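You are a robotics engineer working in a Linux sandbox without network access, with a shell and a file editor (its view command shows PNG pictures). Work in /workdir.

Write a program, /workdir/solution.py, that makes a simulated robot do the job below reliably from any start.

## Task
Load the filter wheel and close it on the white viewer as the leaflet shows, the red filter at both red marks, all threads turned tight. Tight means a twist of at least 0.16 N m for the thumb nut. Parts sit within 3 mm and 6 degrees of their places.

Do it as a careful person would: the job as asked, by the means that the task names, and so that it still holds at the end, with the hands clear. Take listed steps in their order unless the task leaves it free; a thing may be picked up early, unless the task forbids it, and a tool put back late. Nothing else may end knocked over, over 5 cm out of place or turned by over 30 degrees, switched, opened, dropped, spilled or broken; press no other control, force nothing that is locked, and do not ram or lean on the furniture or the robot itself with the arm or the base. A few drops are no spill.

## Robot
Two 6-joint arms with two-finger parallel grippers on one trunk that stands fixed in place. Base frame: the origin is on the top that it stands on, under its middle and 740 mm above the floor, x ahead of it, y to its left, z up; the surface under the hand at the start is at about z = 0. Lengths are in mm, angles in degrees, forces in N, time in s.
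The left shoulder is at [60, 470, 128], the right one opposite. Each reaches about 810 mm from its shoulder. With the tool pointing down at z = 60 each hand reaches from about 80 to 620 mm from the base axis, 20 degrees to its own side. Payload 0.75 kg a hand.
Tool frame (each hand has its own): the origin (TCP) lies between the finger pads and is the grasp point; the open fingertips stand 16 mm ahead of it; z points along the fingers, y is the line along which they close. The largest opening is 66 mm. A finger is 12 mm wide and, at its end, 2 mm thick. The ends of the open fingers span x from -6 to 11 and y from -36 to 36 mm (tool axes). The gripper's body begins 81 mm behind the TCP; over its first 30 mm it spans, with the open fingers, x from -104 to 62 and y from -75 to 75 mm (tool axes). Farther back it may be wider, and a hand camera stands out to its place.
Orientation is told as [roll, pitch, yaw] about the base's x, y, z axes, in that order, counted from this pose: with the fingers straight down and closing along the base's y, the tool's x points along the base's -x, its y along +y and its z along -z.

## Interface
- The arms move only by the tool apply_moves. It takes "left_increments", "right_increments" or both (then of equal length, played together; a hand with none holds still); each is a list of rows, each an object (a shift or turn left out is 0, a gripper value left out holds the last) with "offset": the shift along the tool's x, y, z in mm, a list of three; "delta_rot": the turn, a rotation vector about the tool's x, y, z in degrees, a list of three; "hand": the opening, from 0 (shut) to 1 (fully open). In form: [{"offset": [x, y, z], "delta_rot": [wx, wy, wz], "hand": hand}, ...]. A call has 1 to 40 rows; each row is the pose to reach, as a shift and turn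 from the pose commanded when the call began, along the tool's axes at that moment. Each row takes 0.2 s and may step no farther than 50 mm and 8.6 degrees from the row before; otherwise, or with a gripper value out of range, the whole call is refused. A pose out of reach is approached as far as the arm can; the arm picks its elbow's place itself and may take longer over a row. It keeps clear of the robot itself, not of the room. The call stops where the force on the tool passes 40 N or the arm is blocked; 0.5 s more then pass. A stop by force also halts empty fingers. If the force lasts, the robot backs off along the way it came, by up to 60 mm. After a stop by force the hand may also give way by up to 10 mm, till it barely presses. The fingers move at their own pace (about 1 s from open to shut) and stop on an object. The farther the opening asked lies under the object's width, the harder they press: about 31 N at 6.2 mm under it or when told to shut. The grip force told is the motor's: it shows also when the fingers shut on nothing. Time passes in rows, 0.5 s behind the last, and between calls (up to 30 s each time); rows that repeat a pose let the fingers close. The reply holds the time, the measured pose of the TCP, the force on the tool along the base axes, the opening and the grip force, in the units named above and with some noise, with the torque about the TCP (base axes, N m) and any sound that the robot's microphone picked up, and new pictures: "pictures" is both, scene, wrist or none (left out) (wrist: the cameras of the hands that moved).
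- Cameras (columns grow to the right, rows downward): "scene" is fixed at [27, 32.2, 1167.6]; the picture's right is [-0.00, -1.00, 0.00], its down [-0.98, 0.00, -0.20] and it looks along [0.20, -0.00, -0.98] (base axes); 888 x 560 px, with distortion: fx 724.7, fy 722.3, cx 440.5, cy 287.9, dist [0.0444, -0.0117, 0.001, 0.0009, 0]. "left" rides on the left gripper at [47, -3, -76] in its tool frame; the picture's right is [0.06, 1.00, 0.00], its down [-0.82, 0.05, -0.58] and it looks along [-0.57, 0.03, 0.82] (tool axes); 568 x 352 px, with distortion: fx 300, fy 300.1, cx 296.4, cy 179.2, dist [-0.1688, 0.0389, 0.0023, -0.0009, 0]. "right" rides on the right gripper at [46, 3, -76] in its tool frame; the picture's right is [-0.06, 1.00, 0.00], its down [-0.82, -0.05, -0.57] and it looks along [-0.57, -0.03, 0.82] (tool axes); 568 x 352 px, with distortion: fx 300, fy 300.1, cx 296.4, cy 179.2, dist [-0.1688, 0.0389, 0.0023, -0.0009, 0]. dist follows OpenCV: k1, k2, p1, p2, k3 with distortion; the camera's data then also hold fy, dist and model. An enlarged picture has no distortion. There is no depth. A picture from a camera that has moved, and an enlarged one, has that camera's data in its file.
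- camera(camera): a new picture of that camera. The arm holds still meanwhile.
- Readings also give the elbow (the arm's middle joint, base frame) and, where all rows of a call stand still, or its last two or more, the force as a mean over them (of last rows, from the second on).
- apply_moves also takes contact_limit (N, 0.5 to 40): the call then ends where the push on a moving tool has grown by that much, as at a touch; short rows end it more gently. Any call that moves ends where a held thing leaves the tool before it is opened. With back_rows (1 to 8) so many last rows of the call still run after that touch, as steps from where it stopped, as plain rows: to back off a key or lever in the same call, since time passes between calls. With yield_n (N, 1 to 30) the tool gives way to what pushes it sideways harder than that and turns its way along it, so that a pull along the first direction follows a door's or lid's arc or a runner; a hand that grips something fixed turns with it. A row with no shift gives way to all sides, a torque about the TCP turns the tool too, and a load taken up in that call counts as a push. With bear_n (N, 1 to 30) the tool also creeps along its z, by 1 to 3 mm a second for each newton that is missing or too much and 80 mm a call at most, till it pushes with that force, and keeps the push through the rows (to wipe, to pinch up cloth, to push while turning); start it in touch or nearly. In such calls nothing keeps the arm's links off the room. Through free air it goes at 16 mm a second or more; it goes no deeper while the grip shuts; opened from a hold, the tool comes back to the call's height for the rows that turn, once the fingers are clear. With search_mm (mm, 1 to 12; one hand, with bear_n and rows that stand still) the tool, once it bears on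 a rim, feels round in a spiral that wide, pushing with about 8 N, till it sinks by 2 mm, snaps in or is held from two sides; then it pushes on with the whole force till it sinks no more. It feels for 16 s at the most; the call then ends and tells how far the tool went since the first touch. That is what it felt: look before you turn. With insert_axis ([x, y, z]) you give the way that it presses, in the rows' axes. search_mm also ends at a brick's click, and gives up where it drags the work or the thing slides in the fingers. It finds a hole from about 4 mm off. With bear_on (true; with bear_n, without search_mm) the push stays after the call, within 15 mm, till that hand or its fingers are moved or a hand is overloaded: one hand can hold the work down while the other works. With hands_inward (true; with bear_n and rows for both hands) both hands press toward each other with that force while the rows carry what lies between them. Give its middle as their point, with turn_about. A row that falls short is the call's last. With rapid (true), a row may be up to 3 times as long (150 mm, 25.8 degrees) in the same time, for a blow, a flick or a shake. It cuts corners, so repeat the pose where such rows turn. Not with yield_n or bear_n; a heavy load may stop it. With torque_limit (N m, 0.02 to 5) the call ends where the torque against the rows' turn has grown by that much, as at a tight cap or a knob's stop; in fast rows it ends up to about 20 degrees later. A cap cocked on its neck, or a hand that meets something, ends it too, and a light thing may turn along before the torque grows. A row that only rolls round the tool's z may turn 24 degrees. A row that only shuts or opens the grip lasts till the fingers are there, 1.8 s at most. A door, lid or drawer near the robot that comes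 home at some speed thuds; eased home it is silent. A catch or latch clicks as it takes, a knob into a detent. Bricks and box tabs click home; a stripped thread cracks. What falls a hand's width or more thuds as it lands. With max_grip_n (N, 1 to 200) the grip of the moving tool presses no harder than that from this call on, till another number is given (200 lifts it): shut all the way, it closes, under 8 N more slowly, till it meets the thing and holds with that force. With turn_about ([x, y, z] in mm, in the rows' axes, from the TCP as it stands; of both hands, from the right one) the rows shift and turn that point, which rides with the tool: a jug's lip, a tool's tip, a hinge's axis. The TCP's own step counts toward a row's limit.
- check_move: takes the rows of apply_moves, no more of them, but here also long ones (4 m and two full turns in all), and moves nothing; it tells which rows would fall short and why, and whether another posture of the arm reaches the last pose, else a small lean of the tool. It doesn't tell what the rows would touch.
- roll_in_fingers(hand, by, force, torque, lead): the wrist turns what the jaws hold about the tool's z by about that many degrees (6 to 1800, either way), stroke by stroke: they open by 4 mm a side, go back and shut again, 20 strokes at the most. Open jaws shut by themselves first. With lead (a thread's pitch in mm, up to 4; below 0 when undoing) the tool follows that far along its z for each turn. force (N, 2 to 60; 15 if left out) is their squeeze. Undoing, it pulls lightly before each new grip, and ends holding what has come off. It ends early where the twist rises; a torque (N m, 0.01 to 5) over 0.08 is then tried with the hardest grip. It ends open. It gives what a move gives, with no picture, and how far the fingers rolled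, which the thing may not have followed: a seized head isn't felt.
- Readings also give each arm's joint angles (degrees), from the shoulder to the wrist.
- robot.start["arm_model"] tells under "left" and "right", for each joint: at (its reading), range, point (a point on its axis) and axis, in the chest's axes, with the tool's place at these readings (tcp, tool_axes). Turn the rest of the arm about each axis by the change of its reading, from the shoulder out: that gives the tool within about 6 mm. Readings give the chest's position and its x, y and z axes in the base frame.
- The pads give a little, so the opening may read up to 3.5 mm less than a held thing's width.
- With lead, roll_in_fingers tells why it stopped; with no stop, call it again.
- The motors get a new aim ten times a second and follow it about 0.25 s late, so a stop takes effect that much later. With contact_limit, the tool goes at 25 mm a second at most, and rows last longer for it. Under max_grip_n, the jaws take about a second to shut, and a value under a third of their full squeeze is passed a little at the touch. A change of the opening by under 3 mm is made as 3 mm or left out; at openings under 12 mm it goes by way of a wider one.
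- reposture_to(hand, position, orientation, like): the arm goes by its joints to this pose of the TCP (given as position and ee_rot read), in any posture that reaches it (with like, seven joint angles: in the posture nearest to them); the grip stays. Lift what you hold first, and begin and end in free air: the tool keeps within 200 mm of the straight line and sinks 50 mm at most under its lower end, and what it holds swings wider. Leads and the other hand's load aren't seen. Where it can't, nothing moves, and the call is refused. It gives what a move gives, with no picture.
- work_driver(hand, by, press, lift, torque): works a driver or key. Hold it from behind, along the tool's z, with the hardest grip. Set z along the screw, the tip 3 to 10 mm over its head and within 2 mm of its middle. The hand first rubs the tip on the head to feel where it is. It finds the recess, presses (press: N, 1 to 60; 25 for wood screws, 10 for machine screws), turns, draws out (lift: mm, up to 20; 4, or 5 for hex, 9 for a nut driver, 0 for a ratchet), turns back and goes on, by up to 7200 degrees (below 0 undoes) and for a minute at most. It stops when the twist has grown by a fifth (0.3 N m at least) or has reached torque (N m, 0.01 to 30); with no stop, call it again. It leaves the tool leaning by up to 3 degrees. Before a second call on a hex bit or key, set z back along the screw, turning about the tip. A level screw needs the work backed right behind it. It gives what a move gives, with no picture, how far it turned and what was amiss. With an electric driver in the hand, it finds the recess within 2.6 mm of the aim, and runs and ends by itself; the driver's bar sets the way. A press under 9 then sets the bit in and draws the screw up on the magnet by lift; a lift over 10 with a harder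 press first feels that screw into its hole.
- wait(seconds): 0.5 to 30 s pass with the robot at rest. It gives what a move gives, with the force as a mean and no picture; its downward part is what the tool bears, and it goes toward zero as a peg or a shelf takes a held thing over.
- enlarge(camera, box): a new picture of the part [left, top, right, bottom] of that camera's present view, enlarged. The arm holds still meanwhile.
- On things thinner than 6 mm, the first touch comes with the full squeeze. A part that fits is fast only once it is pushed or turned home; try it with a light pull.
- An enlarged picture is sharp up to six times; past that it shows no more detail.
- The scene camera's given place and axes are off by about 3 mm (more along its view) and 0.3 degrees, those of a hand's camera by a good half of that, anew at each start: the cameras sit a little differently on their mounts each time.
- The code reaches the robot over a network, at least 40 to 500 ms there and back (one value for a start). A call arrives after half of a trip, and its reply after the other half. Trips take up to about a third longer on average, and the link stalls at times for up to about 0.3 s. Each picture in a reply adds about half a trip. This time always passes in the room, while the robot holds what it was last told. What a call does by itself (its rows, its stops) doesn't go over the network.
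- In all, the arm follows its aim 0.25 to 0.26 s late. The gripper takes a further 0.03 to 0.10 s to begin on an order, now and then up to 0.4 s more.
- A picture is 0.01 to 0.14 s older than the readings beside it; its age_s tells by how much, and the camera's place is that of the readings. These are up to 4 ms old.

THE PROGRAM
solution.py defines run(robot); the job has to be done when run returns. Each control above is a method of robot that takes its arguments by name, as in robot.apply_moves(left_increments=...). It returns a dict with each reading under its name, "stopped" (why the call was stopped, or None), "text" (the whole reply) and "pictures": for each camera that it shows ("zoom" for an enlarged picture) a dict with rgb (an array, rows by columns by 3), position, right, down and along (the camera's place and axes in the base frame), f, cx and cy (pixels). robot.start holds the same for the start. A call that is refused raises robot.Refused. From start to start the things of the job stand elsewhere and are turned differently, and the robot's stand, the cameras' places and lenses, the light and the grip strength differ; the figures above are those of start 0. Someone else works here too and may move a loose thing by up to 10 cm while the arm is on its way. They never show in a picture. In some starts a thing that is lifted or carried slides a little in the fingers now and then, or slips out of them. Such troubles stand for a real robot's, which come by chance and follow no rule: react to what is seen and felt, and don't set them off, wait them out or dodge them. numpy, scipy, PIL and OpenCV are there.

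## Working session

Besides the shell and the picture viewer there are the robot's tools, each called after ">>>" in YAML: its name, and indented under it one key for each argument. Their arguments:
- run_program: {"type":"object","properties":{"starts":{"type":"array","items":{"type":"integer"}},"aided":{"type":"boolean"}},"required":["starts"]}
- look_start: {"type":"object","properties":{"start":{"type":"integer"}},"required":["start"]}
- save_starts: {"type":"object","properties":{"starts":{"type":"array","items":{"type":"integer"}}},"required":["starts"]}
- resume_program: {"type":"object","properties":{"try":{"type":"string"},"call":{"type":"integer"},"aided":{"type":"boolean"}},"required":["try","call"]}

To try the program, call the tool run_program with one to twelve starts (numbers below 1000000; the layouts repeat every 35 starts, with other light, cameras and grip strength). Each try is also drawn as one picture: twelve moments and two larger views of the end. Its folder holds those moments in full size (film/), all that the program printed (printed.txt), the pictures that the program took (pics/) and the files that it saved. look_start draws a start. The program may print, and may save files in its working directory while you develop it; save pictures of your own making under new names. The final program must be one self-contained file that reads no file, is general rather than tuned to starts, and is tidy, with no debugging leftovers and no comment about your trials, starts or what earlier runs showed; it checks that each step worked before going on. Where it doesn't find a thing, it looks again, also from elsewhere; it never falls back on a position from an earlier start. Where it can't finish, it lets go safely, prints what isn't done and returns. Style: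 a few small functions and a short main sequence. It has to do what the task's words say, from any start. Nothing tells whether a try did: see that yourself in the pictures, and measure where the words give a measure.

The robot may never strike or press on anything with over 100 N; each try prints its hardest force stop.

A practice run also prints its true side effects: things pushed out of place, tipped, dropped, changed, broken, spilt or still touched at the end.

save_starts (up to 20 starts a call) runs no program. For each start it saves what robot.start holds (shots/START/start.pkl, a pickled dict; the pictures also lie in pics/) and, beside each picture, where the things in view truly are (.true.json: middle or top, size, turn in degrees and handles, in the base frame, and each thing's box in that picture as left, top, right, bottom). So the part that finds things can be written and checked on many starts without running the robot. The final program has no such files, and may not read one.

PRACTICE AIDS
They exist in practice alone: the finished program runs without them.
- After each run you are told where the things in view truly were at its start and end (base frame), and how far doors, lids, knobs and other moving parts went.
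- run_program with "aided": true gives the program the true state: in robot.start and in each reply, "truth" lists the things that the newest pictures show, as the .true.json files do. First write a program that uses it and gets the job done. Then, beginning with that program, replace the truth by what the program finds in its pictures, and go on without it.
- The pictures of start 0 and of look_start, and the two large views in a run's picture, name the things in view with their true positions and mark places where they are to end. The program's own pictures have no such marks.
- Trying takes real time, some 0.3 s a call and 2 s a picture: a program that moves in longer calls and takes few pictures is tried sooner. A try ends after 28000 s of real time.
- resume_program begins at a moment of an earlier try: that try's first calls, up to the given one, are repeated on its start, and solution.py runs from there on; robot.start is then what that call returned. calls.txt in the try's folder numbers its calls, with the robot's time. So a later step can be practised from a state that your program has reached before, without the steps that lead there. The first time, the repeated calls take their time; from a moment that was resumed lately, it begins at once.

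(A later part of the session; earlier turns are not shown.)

View /workdir/runs/003_start2/film.png

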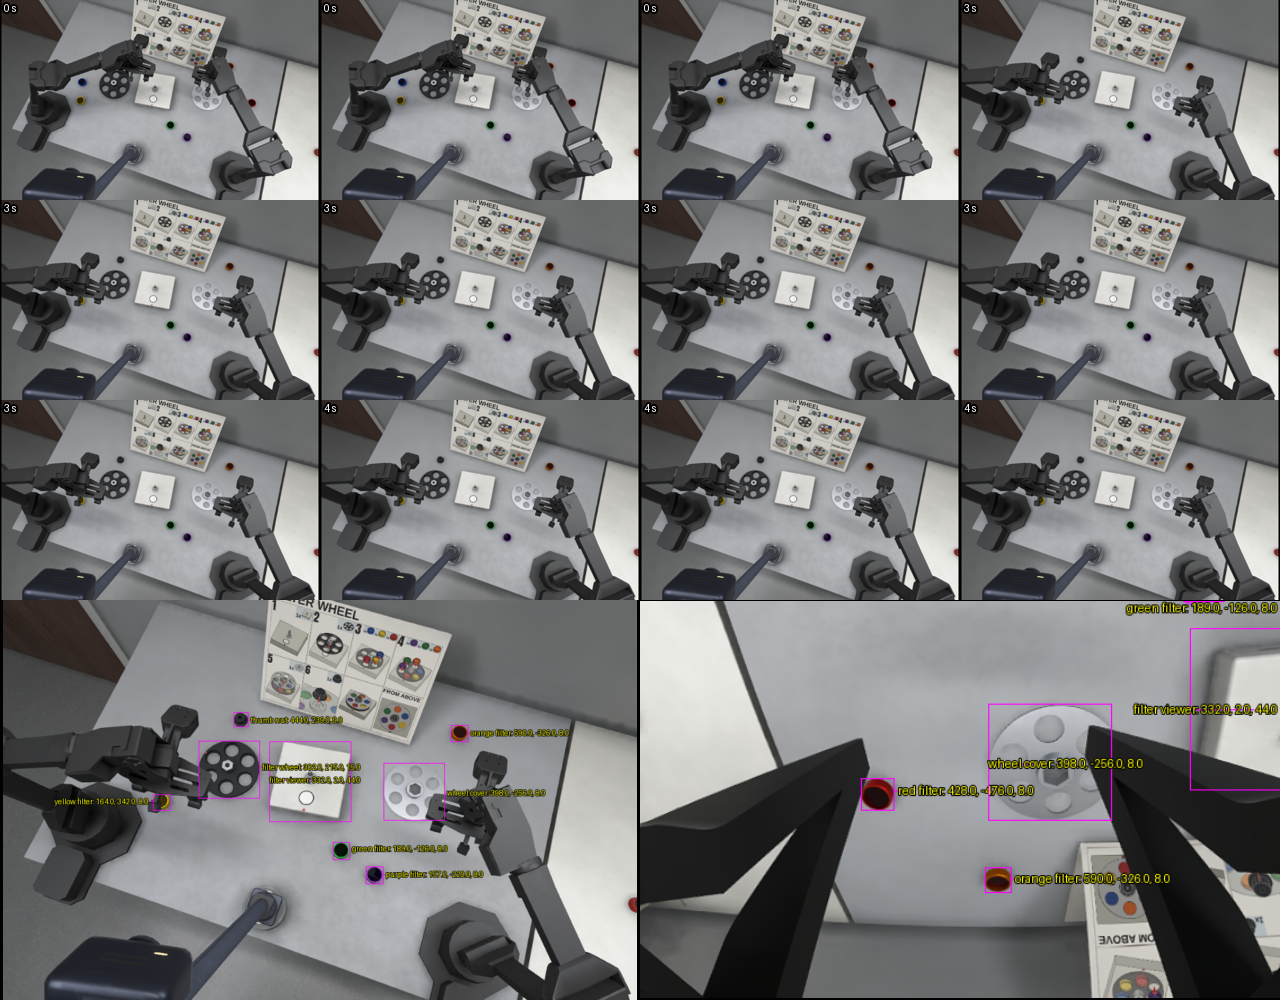

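```bash
cd /workdir; python3 -c "
import cv2, numpy as np
ims=[cv2.imread(f'runs/003_start2/pics/00{i}_zoom.png')[:,160:728] for i in range(2,7)]
ims.append(ims[-1]*0)
cv2.imwrite('tmp/a.png',np.vstack([np.hstack(ims[:3]),np.hstack(ims[3:])]))
"
cat > solution.py <<'EOF'
import numpy as np, cv2
def run(robot):
    s=robot.start
    rows=[{"offset":[15*i,12*i,-5*i]} for i in range(1,11)]
    rowsr=[{"offset":[12*i,-10*i,-5*i]} for i in range(1,11)]
    r=robot.apply_moves(left_increments=rows,right_increments=rowsr,pictures='scene')
    for box in ([360,0,640,200],[365,0,500,90],[490,20,630,120],[360,80,500,170],[470,105,610,200]):
        robot.enlarge(camera='scene',box=box)
EOF
```

```text
(no output)
```

View /workdir/tmp/a.png

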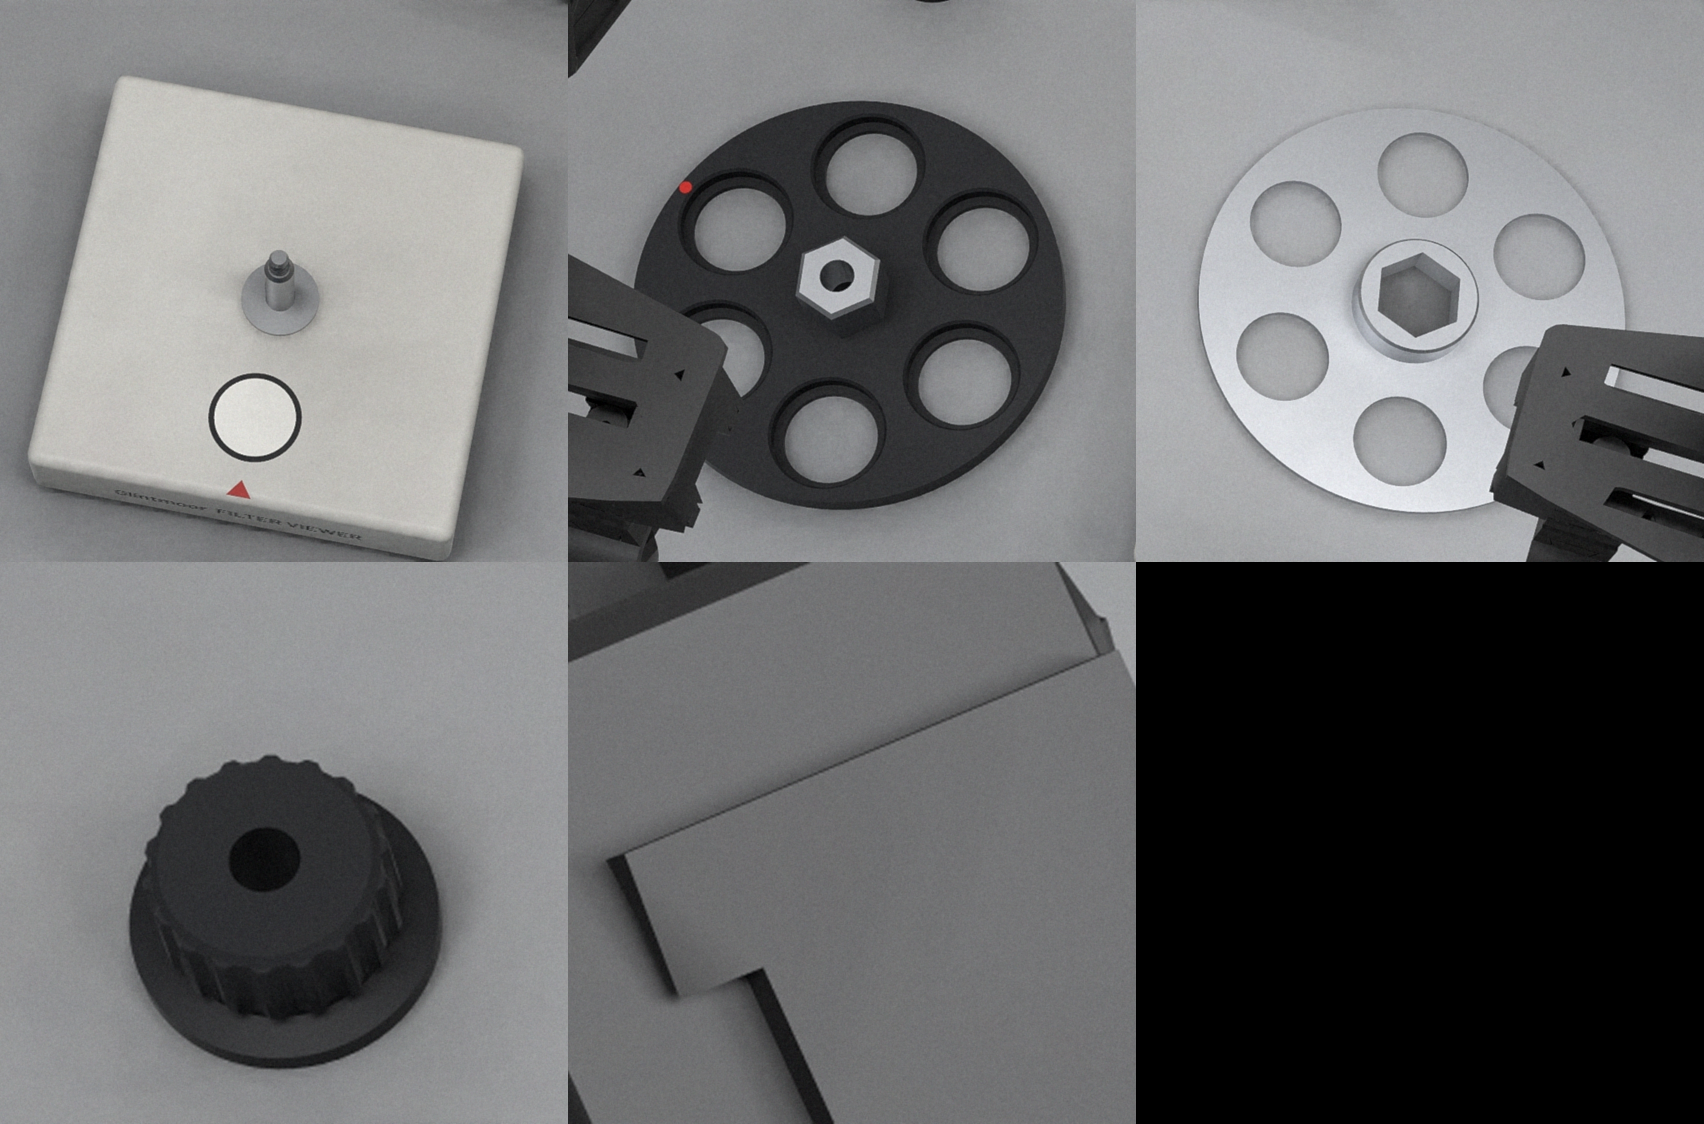

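>>> run_program:
  starts: [2]

```text
start 2: the program ran to its end; ended at 4 s after 6 calls; force stops 0; side effects: none; picture: runs/004_start2/film.png
truly, at the start (base frame, mm): filter viewer middle [332.0, 2.0, 44.0], turned -82.0 degrees; filter wheel middle [302.0, 215.0, 15.0], turned 164.0 degrees; red filter middle [428.0, -476.0, 8.0], turned -153.0 degrees; yellow filter middle [164.0, 342.0, 8.0], turned -151.0 degrees; blue filter middle [258.0, 376.0, 8.0], turned 83.0 degrees; orange filter middle [590.0, -326.0, 8.0], turned 143.0 degrees; green filter middle [189.0, -126.0, 8.0], turned 79.0 degrees; purple filter middle [157.0, -220.0, 8.0], turned -132.0 degrees; wheel cover middle [398.0, -256.0, 8.0], turned 160.0 degrees; leaflet middle [614.0, 0.0, 133.0], turned -90.0 degrees
truly, at the end (base frame, mm): filter viewer middle [332.0, 2.0, 44.0], turned -82.0 degrees; filter wheel middle [302.0, 215.0, 15.0], turned 164.0 degrees; red filter middle [428.0, -476.0, 8.0], turned -153.0 degrees; yellow filter middle [164.0, 342.0, 8.0], turned -151.0 degrees; blue filter middle [258.0, 376.0, 8.0], turned 83.0 degrees; orange filter middle [590.0, -326.0, 8.0], turned 143.0 degrees; green filter middle [189.0, -126.0, 8.0], turned 79.0 degrees; purple filter middle [157.0, -220.0, 8.0], turned -132.0 degrees; wheel cover middle [398.0, -256.0, 8.0], turned 160.0 degrees; thumb nut middle [444.0, 239.0, 9.0], turned -173.0 degrees
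```

```bash
cd /workdir; python3 -c "
import cv2, numpy as np
ims=[cv2.imread(f'runs/004_start2/pics/00{i}_zoom.png') for i in range(3,7)]
cv2.imwrite('tmp/a.png',np.vstack([np.hstack(ims[:2]),np.hstack(ims[2:])]))
"
```

```text
(no output)
```

View /workdir/tmp/a.png

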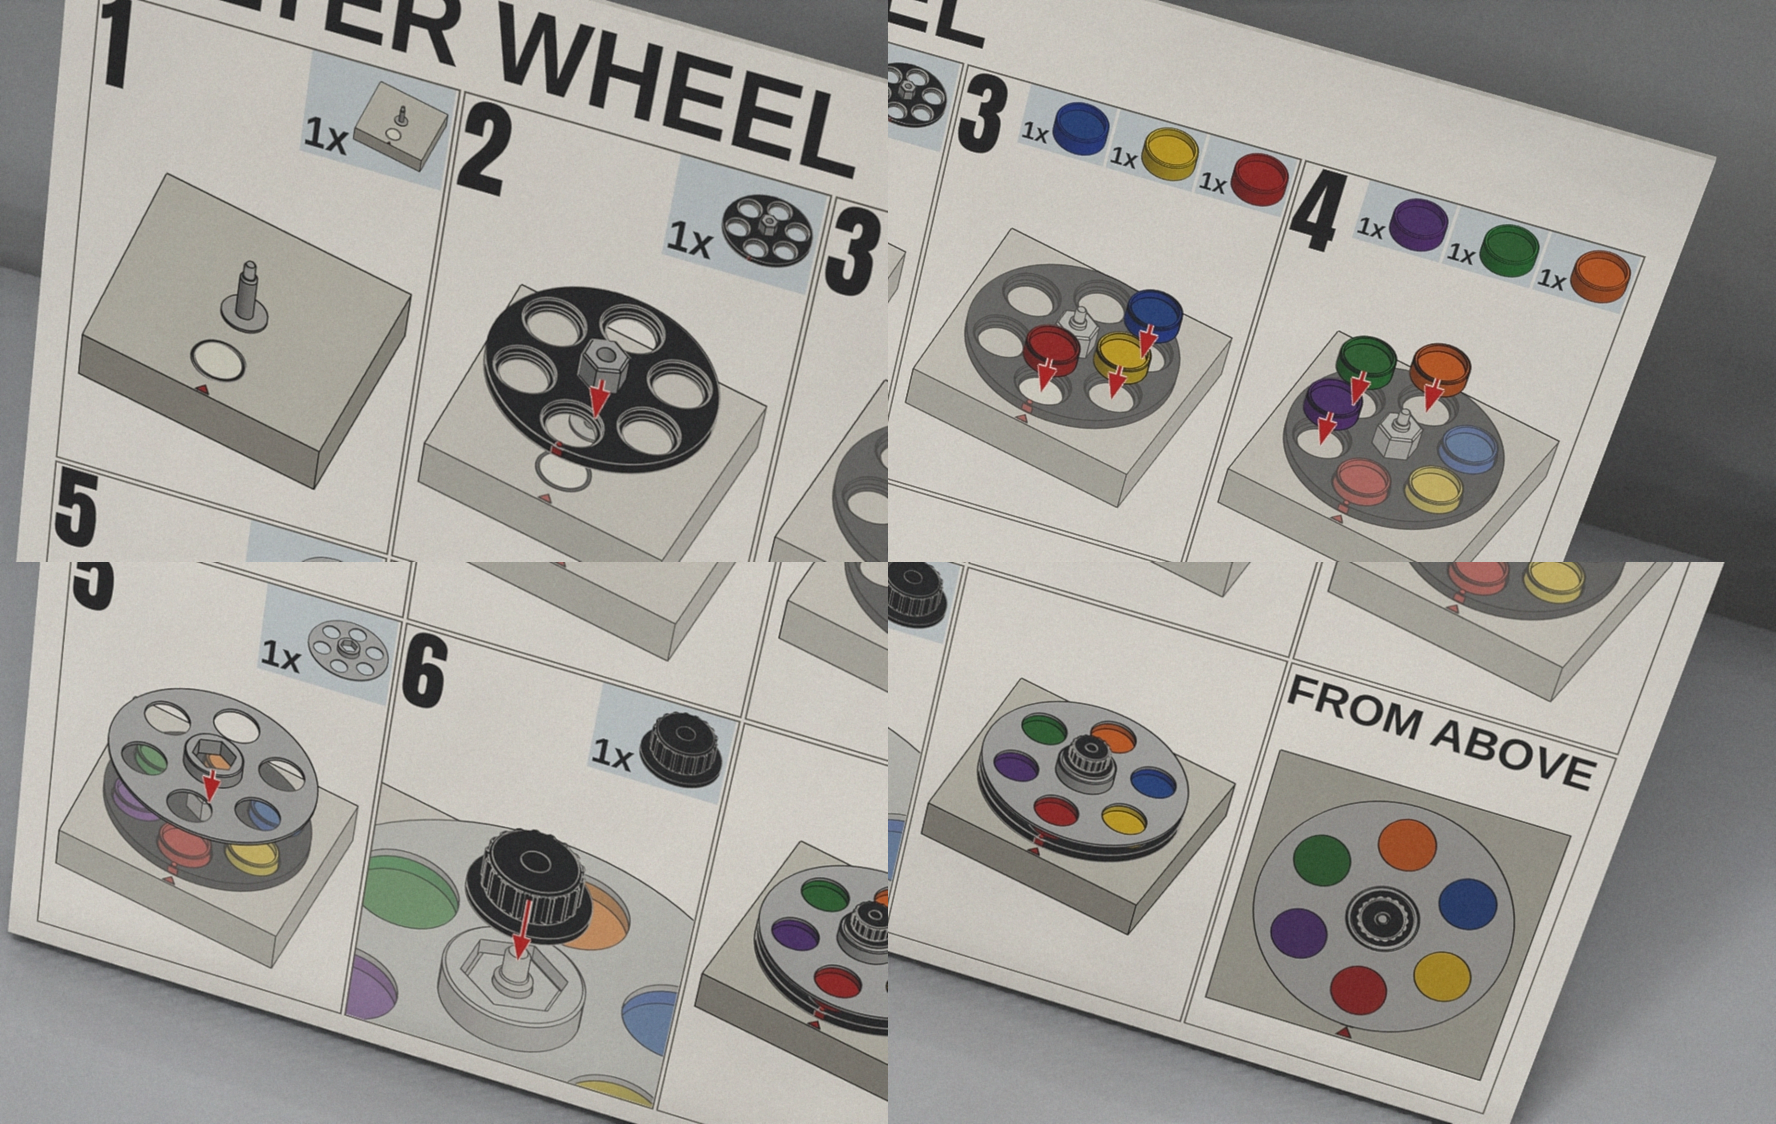

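```bash
cd /workdir; mkdir -p dev; cat > dev/common.py <<'EOF'
import numpy as np, cv2, json, pickle
def load(i):
    d=pickle.load(open(f'/workdir/shots/{i}/start.pkl','rb'))
    t={}
    for c in ('scene','left','right'):
        for x in json.load(open(f'/workdir/shots/{i}/pics/000_{c}.true.json'))['things']: t[x['name']]=x
    return d,t
def loadpic(path):
    p=json.load(open(path+'.json'))
    for k in ('position','right','down','along'): p[k]=np.array(p[k],float)
    p['rgb']=cv2.imread(path+'.png')[:,:,::-1].copy()
    return p
def proj(p,X):
    X=np.asarray(X,float)-p['position']
    z=X@p['along']; x=X@p['right']/z; y=X@p['down']/z
    if 'dist' in p:
        k1,k2,p1,p2,k3=p['dist']; r2=x*x+y*y; g=1+k1*r2+k2*r2*r2+k3*r2**3
        x,y=x*g+2*p1*x*y+p2*(r2+2*x*x), y*g+p1*(r2+2*y*y)+2*p2*x*y
    return np.stack([p['f']*x+p['cx'],p.get('fy',p['f'])*y+p['cy']],-1)
def tile(ims,n):
    h=max(i.shape[0] for i in ims); w=max(i.shape[1] for i in ims)
    ims=[np.pad(i,((0,h-i.shape[0]),(0,w-i.shape[1]),(0,0))) for i in ims]
    while len(ims)%n: ims.append(ims[0]*0)
    return np.vstack([np.hstack(ims[i:i+n]) for i in range(0,len(ims),n)])
EOF
python3 -c "
import sys; sys.path.insert(0,'dev')
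from common import *
ims=[]
for i in range(35):
    d,t=load(i)
    if 'leaflet' not in t: print(i); continue
    L=t['leaflet']; a=np.radians(L['yaw']); ex=np.array([np.cos(a),np.sin(a),0]); ey=np.array([-np.sin(a),np.cos(a),0])
    c=np.array(L['centre']); c[2]=0
    u,v=np.meshgrid(np.linspace(-20,220,240),np.linspace(300,-10,310))
    X=c+u[...,None]*ex+(-96.5+v[...,None]*0.451)*ey+v[...,None]*np.array([0,0,0.892])
    p=d['pictures']['scene']; q=proj(p,X).astype(np.float32)
    im=cv2.remap(p['rgb'],q[...,0],q[...,1],cv2.INTER_CUBIC)
    cv2.putText(im,str(i),(5,20),0,0.7,(255,255,0),2)
    ims.append(im); print(i,L['size'],d['pictures']['scene']['position'],d['pictures']['scene']['f'],d['pictures']['left']['f'],d['left_position'],d['right_position'],d['arm_model']['left']['point'][1],d['arm_model']['right']['point'][1],d['chest position'])
cv2.imwrite('tmp/a.png',tile(ims,7)[:,:,::-1])
"
```

```text
0 [420.0, 193.0, 265.0] [  27.    32.2 1167.6] 724.7 300.0 [348.5, 57.9, 244.6] [315.0, -158.1, 225.0] [60.0, 470.0, 0.0] [60.0, -470.0, 0.0] [0.1, 0.0, 128.0]
1 [420.0, 193.0, 265.0] [-371.3 -932.2 1065.6] 758.7 300.0 [288.0, 16.2, 224.8] [321.5, -266.7, 271.4] [60.0, 470.0, 0.0] [60.0, -470.0, 0.0] [-0.1, 0.0, 127.9]
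2 [420.0, 193.0, 265.0] [ -31.3 -133.4 1099.1] 630.7 300.0 [281.5, 61.9, 274.6] [351.0, -225.0, 225.2] [60.0, 470.0, 0.0] [60.0, -470.0, 0.0] [-0.1, 0.0, 128.1]
3 [420.0, 193.0, 265.0] [-310.7  892.2 1555. ] 758.7 300.0 [343.9, 76.2, 247.0] [344.5, -235.6, 252.0] [60.0, 470.0, 0.0] [60.0, -470.0, 0.0] [-0.2, 0.1, 128.0]
4 [420.0, 193.0, 265.0] [-349.   502.7  806. ] 663.4 300.0 [349.5, 47.2, 223.8] [308.5, -281.6, 306.6] [60.0, 470.0, 0.0] [60.0, -470.0, 0.0] [-0.0, 0.2, 128.0]
5 [420.0, 193.0, 265.0] [-554.6 -693.8 1070.1] 758.7 300.0 [350.4, 39.6, 225.5] [359.0, -324.4, 227.1] [60.0, 470.0, 0.0] [60.0, -470.0, 0.0] [-0.1, 0.1, 127.8]
6 [420.0, 193.0, 265.0] [-273.    -8.9 1466.9] 758.7 300.0 [350.5, 40.9, 224.8] [288.7, -204.1, 278.8] [60.0, 470.0, 0.0] [60.0, -470.0, 0.0] [0.0, -0.1, 128.0]
7 [420.0, 193.0, 265.0] [-371.  1004.4 1414.4] 758.7 300.0 [325.1, 134.3, 224.4] [302.7, -180.5, 253.7] [60.0, 470.0, 0.0] [60.0, -470.0, 0.0] [-0.1, -0.1, 128.0]
8 [420.0, 193.0, 265.0] [-407.4  655.4 1173.3] 758.7 300.0 [286.8, 34.9, 272.4] [292.1, -300.3, 339.3] [60.0, 470.0, 0.0] [60.0, -470.0, 0.0] [0.1, 0.1, 128.0]
9 [420.0, 193.0, 265.0] [ -582.1 -1082.5  1350.1] 758.7 300.0 [344.8, 73.6, 225.6] [290.0, -202.4, 271.3] [60.0, 470.0, 0.0] [60.0, -470.0, 0.0] [0.2, -0.1, 128.1]
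10 [420.0, 193.0, 265.0] [-153.6 -518.8  872.9] 547.4 300.0 [339.2, 95.2, 225.4] [357.6, -214.7, 226.6] [60.0, 470.0, 0.0] [60.0, -470.0, 0.0] [0.1, 0.1, 128.1]
11 [420.0, 193.0, 265.0] [-219.7  570.   836. ] 594.9 300.0 [395.9, 470.7, 246.0] [319.3, -269.9, 249.0] [60.0, 470.0, 0.0] [60.0, -470.0, 0.0] [-0.0, -0.0, 128.0]
12 [420.0, 193.0, 265.0] [-282.1  742.5 1233.9] 758.7 300.0 [328.4, 127.8, 224.7] [318.0, -151.6, 225.6] [60.0, 470.0, 0.0] [60.0, -470.0, 0.0] [0.0, 0.1, 128.0]
13 [420.0, 193.0, 265.0] [-181.4  826.3 1223.7] 758.7 300.0 [328.1, 129.0, 225.8] [367.3, -196.7, 226.7] [60.0, 470.0, 0.0] [60.0, -470.0, 0.0] [0.1, 0.0, 128.0]
14 [420.0, 193.0, 265.0] [-294.7 -957.4 1055.1] 758.7 300.0 [347.7, 53.0, 225.1] [325.8, -262.2, 289.7] [60.0, 470.0, 0.0] [60.0, -470.0, 0.0] [-0.0, -0.1, 128.0]
15 [420.0, 193.0, 265.0] [-201.3  819.5 1241.7] 758.7 300.0 [283.5, 53.4, 270.8] [306.5, -173.8, 256.6] [60.0, 470.0, 0.0] [60.0, -470.0, 0.0] [0.0, 0.1, 127.8]
16 [420.0, 193.0, 265.0] [-175.  -515.   901.8] 739.8 300.0 [326.2, 135.5, 276.6] [333.6, -114.9, 224.9] [60.0, 470.0, 0.0] [60.0, -470.0, 0.0] [-0.1, -0.1, 127.9]
17 [420.0, 193.0, 265.0] [-212.4  685.9  908. ] 599.9 300.0 [332.9, 117.7, 269.0] [366.8, -198.2, 226.8] [60.0, 470.0, 0.0] [60.0, -470.0, 0.0] [0.2, 0.0, 128.1]
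18 [420.0, 193.0, 265.0] [ -92.9  793.  1205.5] 708.1 300.0 [279.2, 71.2, 278.0] [291.8, -198.3, 305.6] [60.0, 470.0, 0.0] [60.0, -470.0, 0.0] [0.0, 0.1, 128.0]
19 [420.0, 193.0, 265.0] [-296.2 -540.5  902.8] 748.8 300.0 [271.4, 97.6, 280.7] [328.1, -128.9, 270.6] [60.0, 470.0, 0.0] [60.0, -470.0, 0.0] [0.2, -0.1, 128.1]
20 [420.0, 193.0, 265.0] [-16.2 776.2 928.1] 548.0 300.0 [330.8, 120.5, 224.6] [365.1, -200.3, 225.0] [60.0, 470.0, 0.0] [60.0, -470.0, 0.0] [-0.1, -0.0, 127.9]
21 [420.0, 193.0, 265.0] [ -960.4 -1444.3  1527.6] 758.7 300.0 [348.0, 56.4, 224.7] [362.8, -315.4, 281.7] [60.0, 470.0, 0.0] [60.0, -470.0, 0.0] [0.1, 0.1, 127.9]
22 [420.0, 193.0, 265.0] [-506.5  864.2 1551.8] 758.7 300.0 [341.2, 89.3, 224.3] [296.7, -191.7, 282.2] [60.0, 470.0, 0.0] [60.0, -470.0, 0.0] [0.1, 0.0, 128.1]
23 [420.0, 193.0, 265.0] [-417.4  635.5 1288.8] 758.7 300.0 [320.1, 148.7, 226.1] [318.6, -152.0, 249.2] [60.0, 470.0, 0.0] [60.0, -470.0, 0.0] [-0.1, -0.1, 128.1]
24 [420.0, 193.0, 265.0] [-130.7  784.9 1291.4] 758.7 300.0 [351.3, 33.7, 224.5] [313.6, -276.6, 315.9] [60.0, 470.0, 0.0] [60.0, -470.0, 0.0] [0.0, -0.0, 128.0]
25 [420.0, 193.0, 265.0] [-441.6 1018.  1488. ] 758.7 300.0 [326.6, 131.8, 226.0] [322.4, -142.7, 225.9] [60.0, 470.0, 0.0] [60.0, -470.0, 0.0] [0.2, -0.1, 127.9]
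26 [420.0, 193.0, 265.0] [ -404.9 -1000.8  1507.2] 758.7 300.0 [344.0, 76.6, 225.1] [318.4, -151.1, 226.0] [60.0, 470.0, 0.0] [60.0, -470.0, 0.0] [-0.0, 0.1, 128.0]
27 [420.0, 193.0, 265.0] [-340.   529.   958.5] 674.1 300.0 [326.8, 131.4, 225.1] [315.7, -156.0, 224.9] [60.0, 470.0, 0.0] [60.0, -470.0, 0.0] [0.0, -0.1, 128.1]
28 [420.0, 193.0, 265.0] [-356.9  894.1 1566.8] 758.7 300.0 [348.9, 49.4, 223.9] [314.9, -275.5, 300.5] [60.0, 470.0, 0.0] [60.0, -470.0, 0.0] [0.2, -0.1, 128.3]
29 [420.0, 193.0, 265.0] [-318.2 -621.5  666.5] 703.8 300.0 [324.2, 139.8, 257.7] [317.0, -155.1, 280.3] [60.0, 470.0, 0.0] [60.0, -470.0, 0.0] [0.1, 0.0, 128.0]
30 [420.0, 193.0, 265.0] [ -336.4 -1028.2  1512.7] 758.7 300.0 [283.4, 52.4, 263.9] [397.2, -337.8, 255.0] [60.0, 470.0, 0.0] [60.0, -470.0, 0.0] [0.2, 0.0, 128.2]
31 [420.0, 193.0, 265.0] [-366.5  642.9 1214. ] 758.7 300.0 [347.0, 60.1, 224.8] [349.8, -227.1, 226.6] [60.0, 470.0, 0.0] [60.0, -470.0, 0.0] [0.1, -0.1, 128.1]
32 [420.0, 193.0, 265.0] [-341.2 1092.4 1474.8] 758.7 300.0 [287.2, 17.6, 224.8] [348.9, -384.7, 295.2] [60.0, 470.0, 0.0] [60.0, -470.0, 0.0] [-0.0, 0.1, 128.1]
33 [420.0, 193.0, 265.0] [-571.7  706.6  953.5] 758.7 300.0 [345.1, 69.1, 225.1] [366.3, -309.7, 255.4] [60.0, 470.0, 0.0] [60.0, -470.0, 0.0] [-0.1, -0.0, 128.0]
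34
```

View /workdir/tmp/a.png

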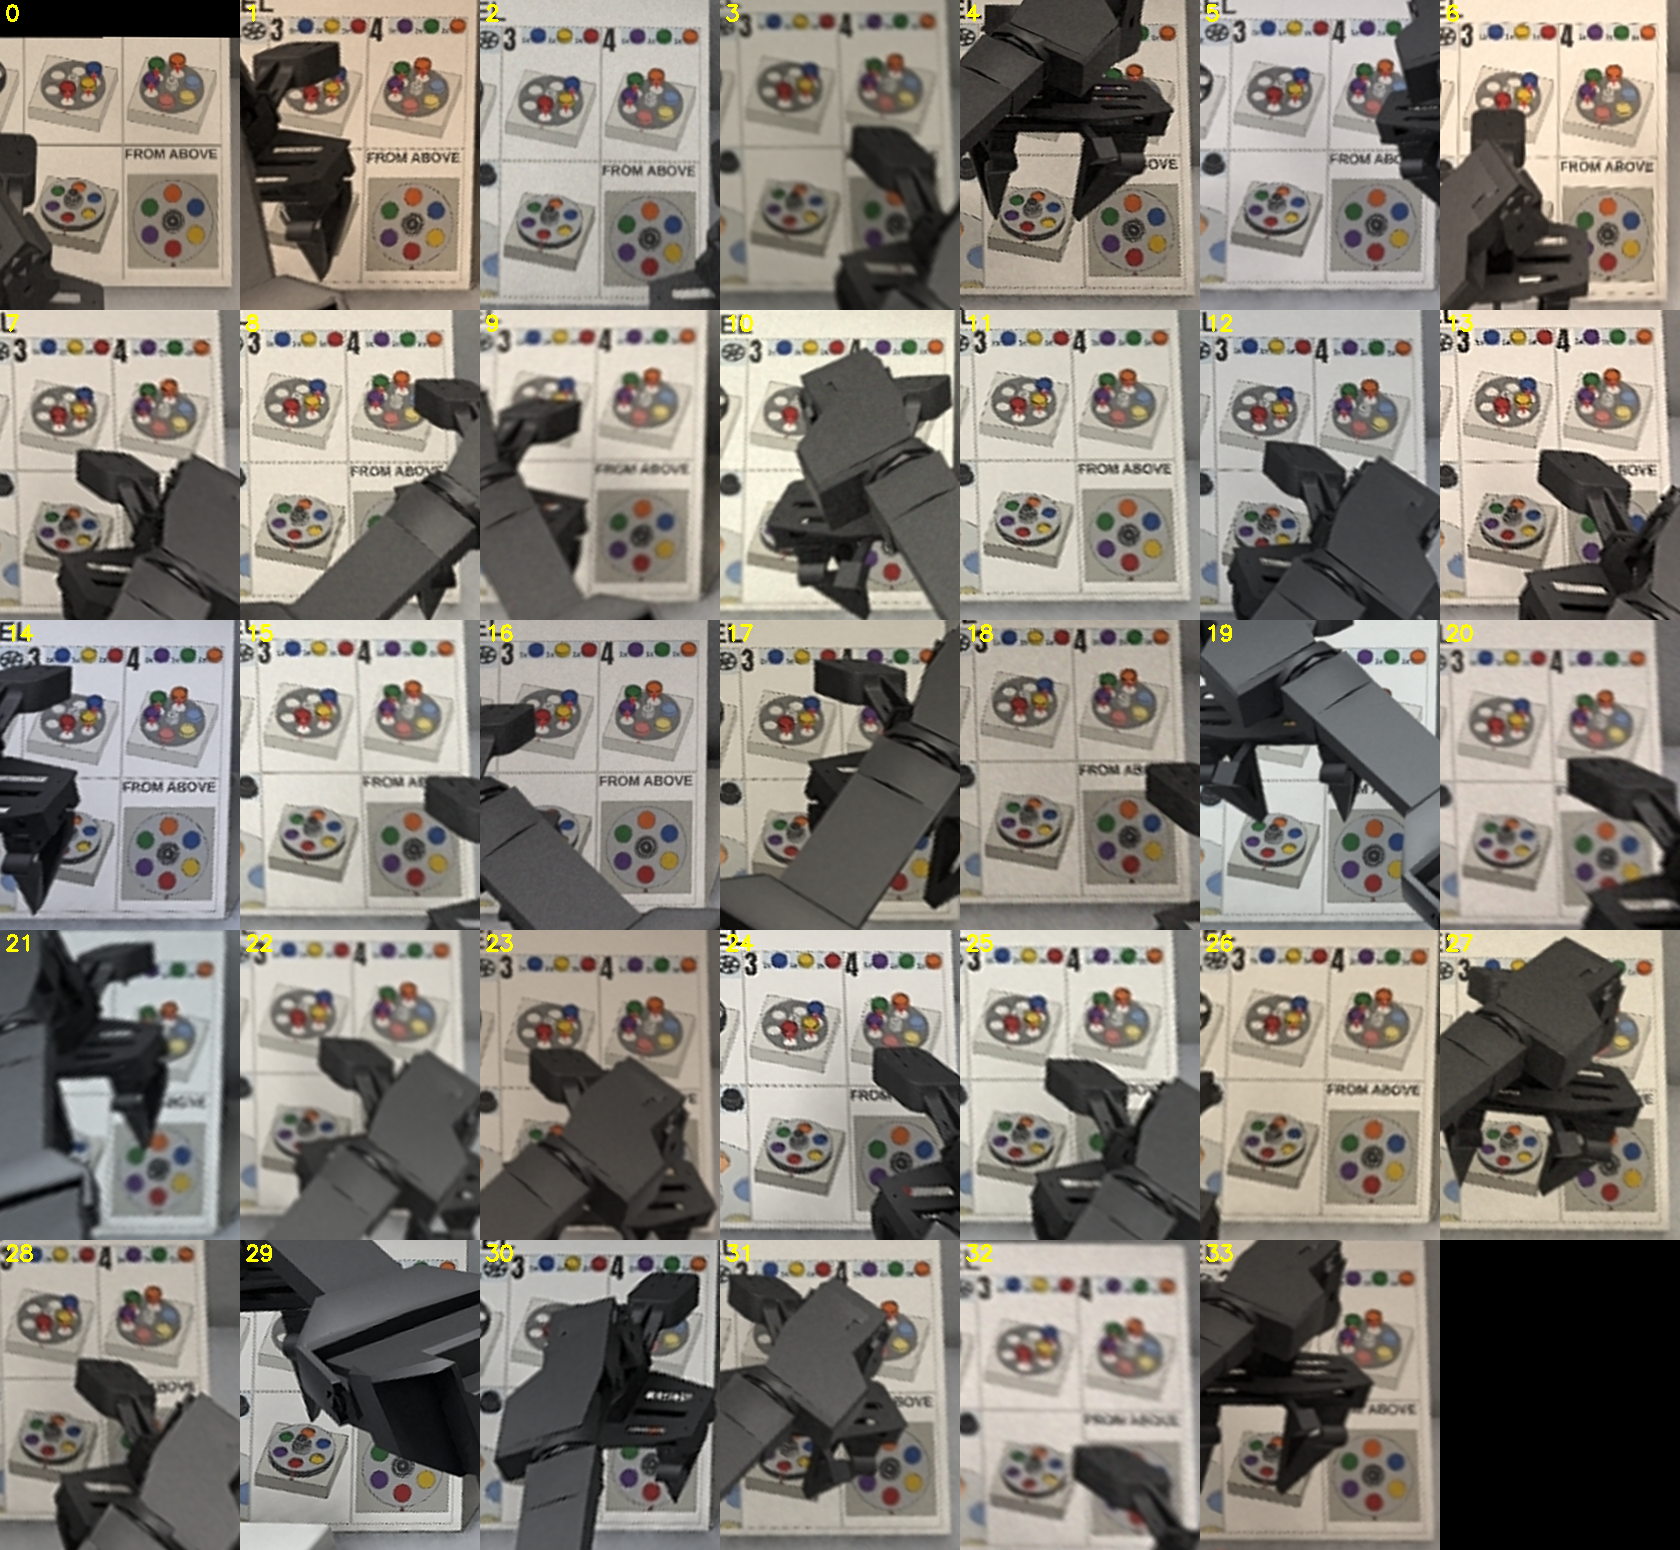

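```bash
cd /workdir; cat > dev/base.py <<'EOF'
import numpy as np, cv2, json, pickle
from scipy.spatial.transform import Rotation as Rot
R0=np.diag([-1.,1,-1])
def rot(e): return Rot.from_euler('xyz',e,degrees=True).as_matrix()@R0
class Arm:
    def __init__(s,robot,side):
        s.robot=robot; s.side=side; s.r=robot.start
        s.p,s.R=s.read(); s.hand=1
    def read(s): return np.array(s.r[s.side+'_position']),rot(s.r[s.side+'_ee_rot'])
    def rows(s,p,R,step=40,n=None,hand=None):
        d=s.R.T@(np.array(p,float)-s.p); w=Rot.from_matrix(s.R.T@R).as_rotvec(degrees=True)
        n=n or max(1,int(np.ceil(max(np.linalg.norm(d)/step,np.linalg.norm(w)/8))))
        if hand is not None: s.hand=hand
        return [dict(offset=(d*i/n).tolist(),delta_rot=(w*i/n).tolist(),hand=s.hand) for i in range(1,n+1)]
    def go(s,p,R=None,step=40,n=None,hand=None,hold=0,**kw):
        R=s.R if R is None else R
        rows=s.rows(p,R,step,n,hand); rows+=[rows[-1]]*hold
        s.r=s.robot.apply_moves(**{s.side+'_increments':rows},**kw)
        s.p,s.R=np.array(p,float),R
        return s.r
    def show(s,tag=''):
        p,R=s.read(); r=s.r; k=s.side
        print(tag,'cmd',s.p.round(1),'err',(p-s.p).round(1),'rerr',Rot.from_matrix(R@s.R.T).as_rotvec(degrees=True).round(1),'F',r[k+'_ft_force'],'T',r[k+'_torque'],'w',r[k+'_gripper_width'],r[k+'_grip_force'],'q',r[k+'_joint angles'],r['stopped'])
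def zoom_on(robot,p,cam,c,size):
    c=np.array(c)-p['position']
    u=p['f']*(c@p['right'])/(c@p['along'])+p['cx']; v=p['f']*(c@p['down'])/(c@p['along'])+p['cy']
    h=p['f']/(c@p['along'])*size/2; H,W=p['rgb'].shape[:2]
    box=[int(max(0,u-h)),int(max(0,v-h)),int(min(W,u+h)),int(min(H,v+h))]
    return robot.enlarge(camera=cam,box=box)
EOF
cat dev/base.py > solution.py; cat >> solution.py <<'EOF'
def run(robot):
    L,Rr=Arm(robot,'left'),Arm(robot,'right')
    L.go([250,520,330],rot([0,0,20])); L.show()
    r=Rr.go([250,-560,330],rot([0,0,-20]),pictures='scene'); Rr.show()
    p=r['pictures']['scene']; T={t['name']:t for t in r['truth']}
    json.dump(T,open('truth.json','w'))
    for name,z,size in [('filter viewer',40,260),('filter viewer',62,75),('filter wheel',10,170),('filter wheel',15,60),('wheel cover',5,170),('wheel cover',8,60),('thumb nut',9,55),('green filter',8,55),('purple filter',8,55)]:
        try: zoom_on(robot,p,'scene',T[name]['centre'][:2]+[z],size)
        except Exception as e: print(name,e)
EOF
```

```text
(no output)
```

>>> run_program:
  starts: [0,29,4]
  aided: true

```text
start 0: the program ran to its end; ended at 12 s after 11 calls; force stops 0; side effects: none; picture: runs/005_start0/film.png
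truly, at the start (base frame, mm): filter viewer middle [326.0, 8.0, 44.0], turned -80.0 degrees; filter wheel middle [310.0, 292.0, 15.0], turned -167.0 degrees; red filter middle [190.0, -374.0, 8.0], turned 99.0 degrees; yellow filter middle [199.0, 488.0, 8.0], turned 144.0 degrees; blue filter middle [492.0, 466.0, 8.0], turned 153.0 degrees; orange filter middle [283.0, -437.0, 8.0], turned 3.0 degrees; green filter middle [241.0, -189.0, 8.0], turned -147.0 degrees; purple filter middle [69.0, -227.0, 8.0], turned 26.0 degrees; wheel cover middle [400.0, -239.0, 8.0], turned -68.0 degrees; thumb nut middle [472.0, 99.0, 9.0], turned 164.0 degrees; leaflet middle [614.0, 50.0, 133.0], turned -90.0 degrees
truly, at the end (base frame, mm): filter viewer middle [326.0, 8.0, 44.0], turned -80.0 degrees; filter wheel middle [310.0, 292.0, 15.0], turned -167.0 degrees; red filter middle [190.0, -374.0, 8.0], turned 99.0 degrees; yellow filter middle [199.0, 488.0, 8.0], turned 144.0 degrees; blue filter middle [492.0, 466.0, 8.0], turned 153.0 degrees; orange filter middle [283.0, -437.0, 8.0], turned 3.0 degrees; green filter middle [241.0, -189.0, 8.0], turned -147.0 degrees; purple filter middle [69.0, -227.0, 8.0], turned 26.0 degrees; wheel cover middle [400.0, -239.0, 8.0], turned -68.0 degrees; thumb nut middle [472.0, 99.0, 9.0], turned 164.0 degrees
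 cmd [250. 520. 330.] err [ 3.4  5.5 -6.6] rerr [-1.2  0.4  0.1] F [0.7, 0.9, -2.4] T [0.07, -0.17, 0.05] w 65.9 0.1 q [-17.1, -26.2, 0.0, 96.8, 1.1, 110.2, 3.4] None
 cmd [ 250. -560.  330.] err [-0.8  1.8 -3.2] rerr [ 1.1 -0.1 -0.1] F [-3.1, 1.8, -5.0] T [-0.12, -0.13, -0.04] w 65.9 0.0 q [-26.0, -24.9, 0.0, 95.2, 1.2, 110.2, -5.6] None

start 29: the program ran to its end; ended at 7 s after 11 calls; force stops 0; side effects: none; picture: runs/005_start29/film.png
truly, at the start (base frame, mm): filter viewer middle [402.0, 35.0, 44.0], turned -92.0 degrees; filter wheel middle [156.0, 279.0, 15.0], turned 107.0 degrees; red filter middle [179.0, -345.0, 8.0], turned -107.0 degrees; yellow filter middle [349.0, 325.0, 8.0], turned -127.0 degrees; blue filter middle [487.0, 422.0, 8.0], turned 97.0 degrees; orange filter middle [339.0, -373.0, 8.0], turned 80.0 degrees; green filter middle [178.0, 30.0, 8.0], turned 109.0 degrees; purple filter middle [122.0, -90.0, 8.0], turned -176.0 degrees; wheel cover middle [378.0, -202.0, 8.0], turned 9.0 degrees; thumb nut middle [248.0, 49.0, 9.0], turned 165.0 degrees; leaflet middle [614.0, 50.0, 133.0], turned -90.0 degrees
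truly, at the end (base frame, mm): filter viewer middle [402.0, 35.0, 44.0], turned -92.0 degrees; filter wheel middle [156.0, 279.0, 15.0], turned 107.0 degrees; red filter middle [179.0, -345.0, 8.0], turned -107.0 degrees; yellow filter middle [349.0, 325.0, 8.0], turned -127.0 degrees; blue filter middle [487.0, 422.0, 8.0], turned 97.0 degrees; orange filter middle [339.0, -373.0, 8.0], turned 80.0 degrees; green filter middle [178.0, 30.0, 8.0], turned 109.0 degrees; purple filter middle [122.0, -90.0, 8.0], turned -176.0 degrees; wheel cover middle [378.0, -202.0, 8.0], turned 9.0 degrees; thumb nut middle [248.0, 49.0, 9.0], turned 165.0 degrees; aperture ring middle [270.0, -880.0, 9.0], turned -90.0 degrees
 cmd [250. 520. 330.] err [-3.  2. -5.] rerr [-1.   0.2 -0.2] F [-0.4, -0.4, -3.9] T [0.08, -0.16, 0.03] w 66.0 0.0 q [-16.5, -27.6, 0.0, 97.4, 1.0, 110.6, 3.7] None
 cmd [ 250. -560.  330.] err [-4.  -1.9 -5.1] rerr [ 0.9 -0.1 -0. ] F [-4.0, 0.7, -4.6] T [-0.12, -0.05, -0.04] w 66.0 0.1 q [-27.1, -25.3, 0.0, 95.8, 0.9, 109.8, -6.9] None

start 4: the program ran to its end; ended at 7 s after 11 calls; force stops 0; side effects: none; picture: runs/005_start4/film.png
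truly, at the start (base frame, mm): filter viewer middle [285.0, 24.0, 44.0], turned -87.0 degrees; filter wheel middle [329.0, 223.0, 15.0], turned 94.0 degrees; red filter middle [42.0, -285.0, 8.0], turned 142.0 degrees; yellow filter middle [16.0, 139.0, 8.0], turned -111.0 degrees; blue filter middle [97.0, 297.0, 8.0], turned -5.0 degrees; orange filter middle [394.0, -424.0, 8.0], turned -45.0 degrees; green filter middle [234.0, -187.0, 8.0], turned 24.0 degrees; purple filter middle [237.0, -289.0, 8.0], turned -96.0 degrees; wheel cover middle [359.0, -215.0, 8.0], turned 91.0 degrees; thumb nut middle [430.0, 49.0, 9.0], turned -93.0 degrees; leaflet middle [564.0, 0.0, 133.0], turned -90.0 degrees
truly, at the end (base frame, mm): filter viewer middle [285.0, 24.0, 44.0], turned -87.0 degrees; filter wheel middle [329.0, 223.0, 15.0], turned 94.0 degrees; red filter middle [42.0, -285.0, 8.0], turned 142.0 degrees; yellow filter middle [16.0, 139.0, 8.0], turned -111.0 degrees; blue filter middle [97.0, 297.0, 8.0], turned -5.0 degrees; orange filter middle [394.0, -424.0, 8.0], turned -45.0 degrees; green filter middle [234.0, -187.0, 8.0], turned 24.0 degrees; purple filter middle [237.0, -289.0, 8.0], turned -96.0 degrees; wheel cover middle [359.0, -215.0, 8.0], turned 91.0 degrees; thumb nut middle [430.0, 49.0, 9.0], turned -93.0 degrees
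 cmd [250. 520. 330.] err [-0.8  4.  -6.8] rerr [-1.3  0.2  0.1] F [-0.7, 0.2, -3.9] T [0.11, -0.15, 0.02] w 66.0 0.0 q [-17.1, -27.1, 0.0, 97.5, 1.3, 110.2, 3.3] None
 cmd [ 250. -560.  330.] err [-3.1  1.1 -4.3] rerr [ 0.7  0.2 -0. ] F [-2.7, 2.1, -5.7] T [-0.1, -0.09, -0.02] w 66.0 0.2 q [-26.0, -25.2, 0.0, 95.6, 0.6, 110.1, -5.8] None
```

```bash
cd /workdir; ls runs/005_start29/pics; python3 -c "
import sys,glob; sys.path.insert(0,'dev')
from common import *
for s in (29,0,4):
    ims=[cv2.imread(f)[:,160:728] for f in sorted(glob.glob(f'runs/005_start{s}/pics/*zoom.png'))]
    cv2.imwrite(f'tmp/a{s}.png',tile(ims,3))
"
```

```text
000_left.json
000_left.png
000_right.json
000_right.png
000_scene.json
000_scene.png
002_scene.json
002_scene.png
003_zoom.json
003_zoom.png
004_zoom.json
004_zoom.png
005_zoom.json
005_zoom.png
006_zoom.json
006_zoom.png
007_zoom.json
007_zoom.png
008_zoom.json
008_zoom.png
009_zoom.json
009_zoom.png
010_zoom.json
010_zoom.png
011_zoom.json
011_zoom.png
```

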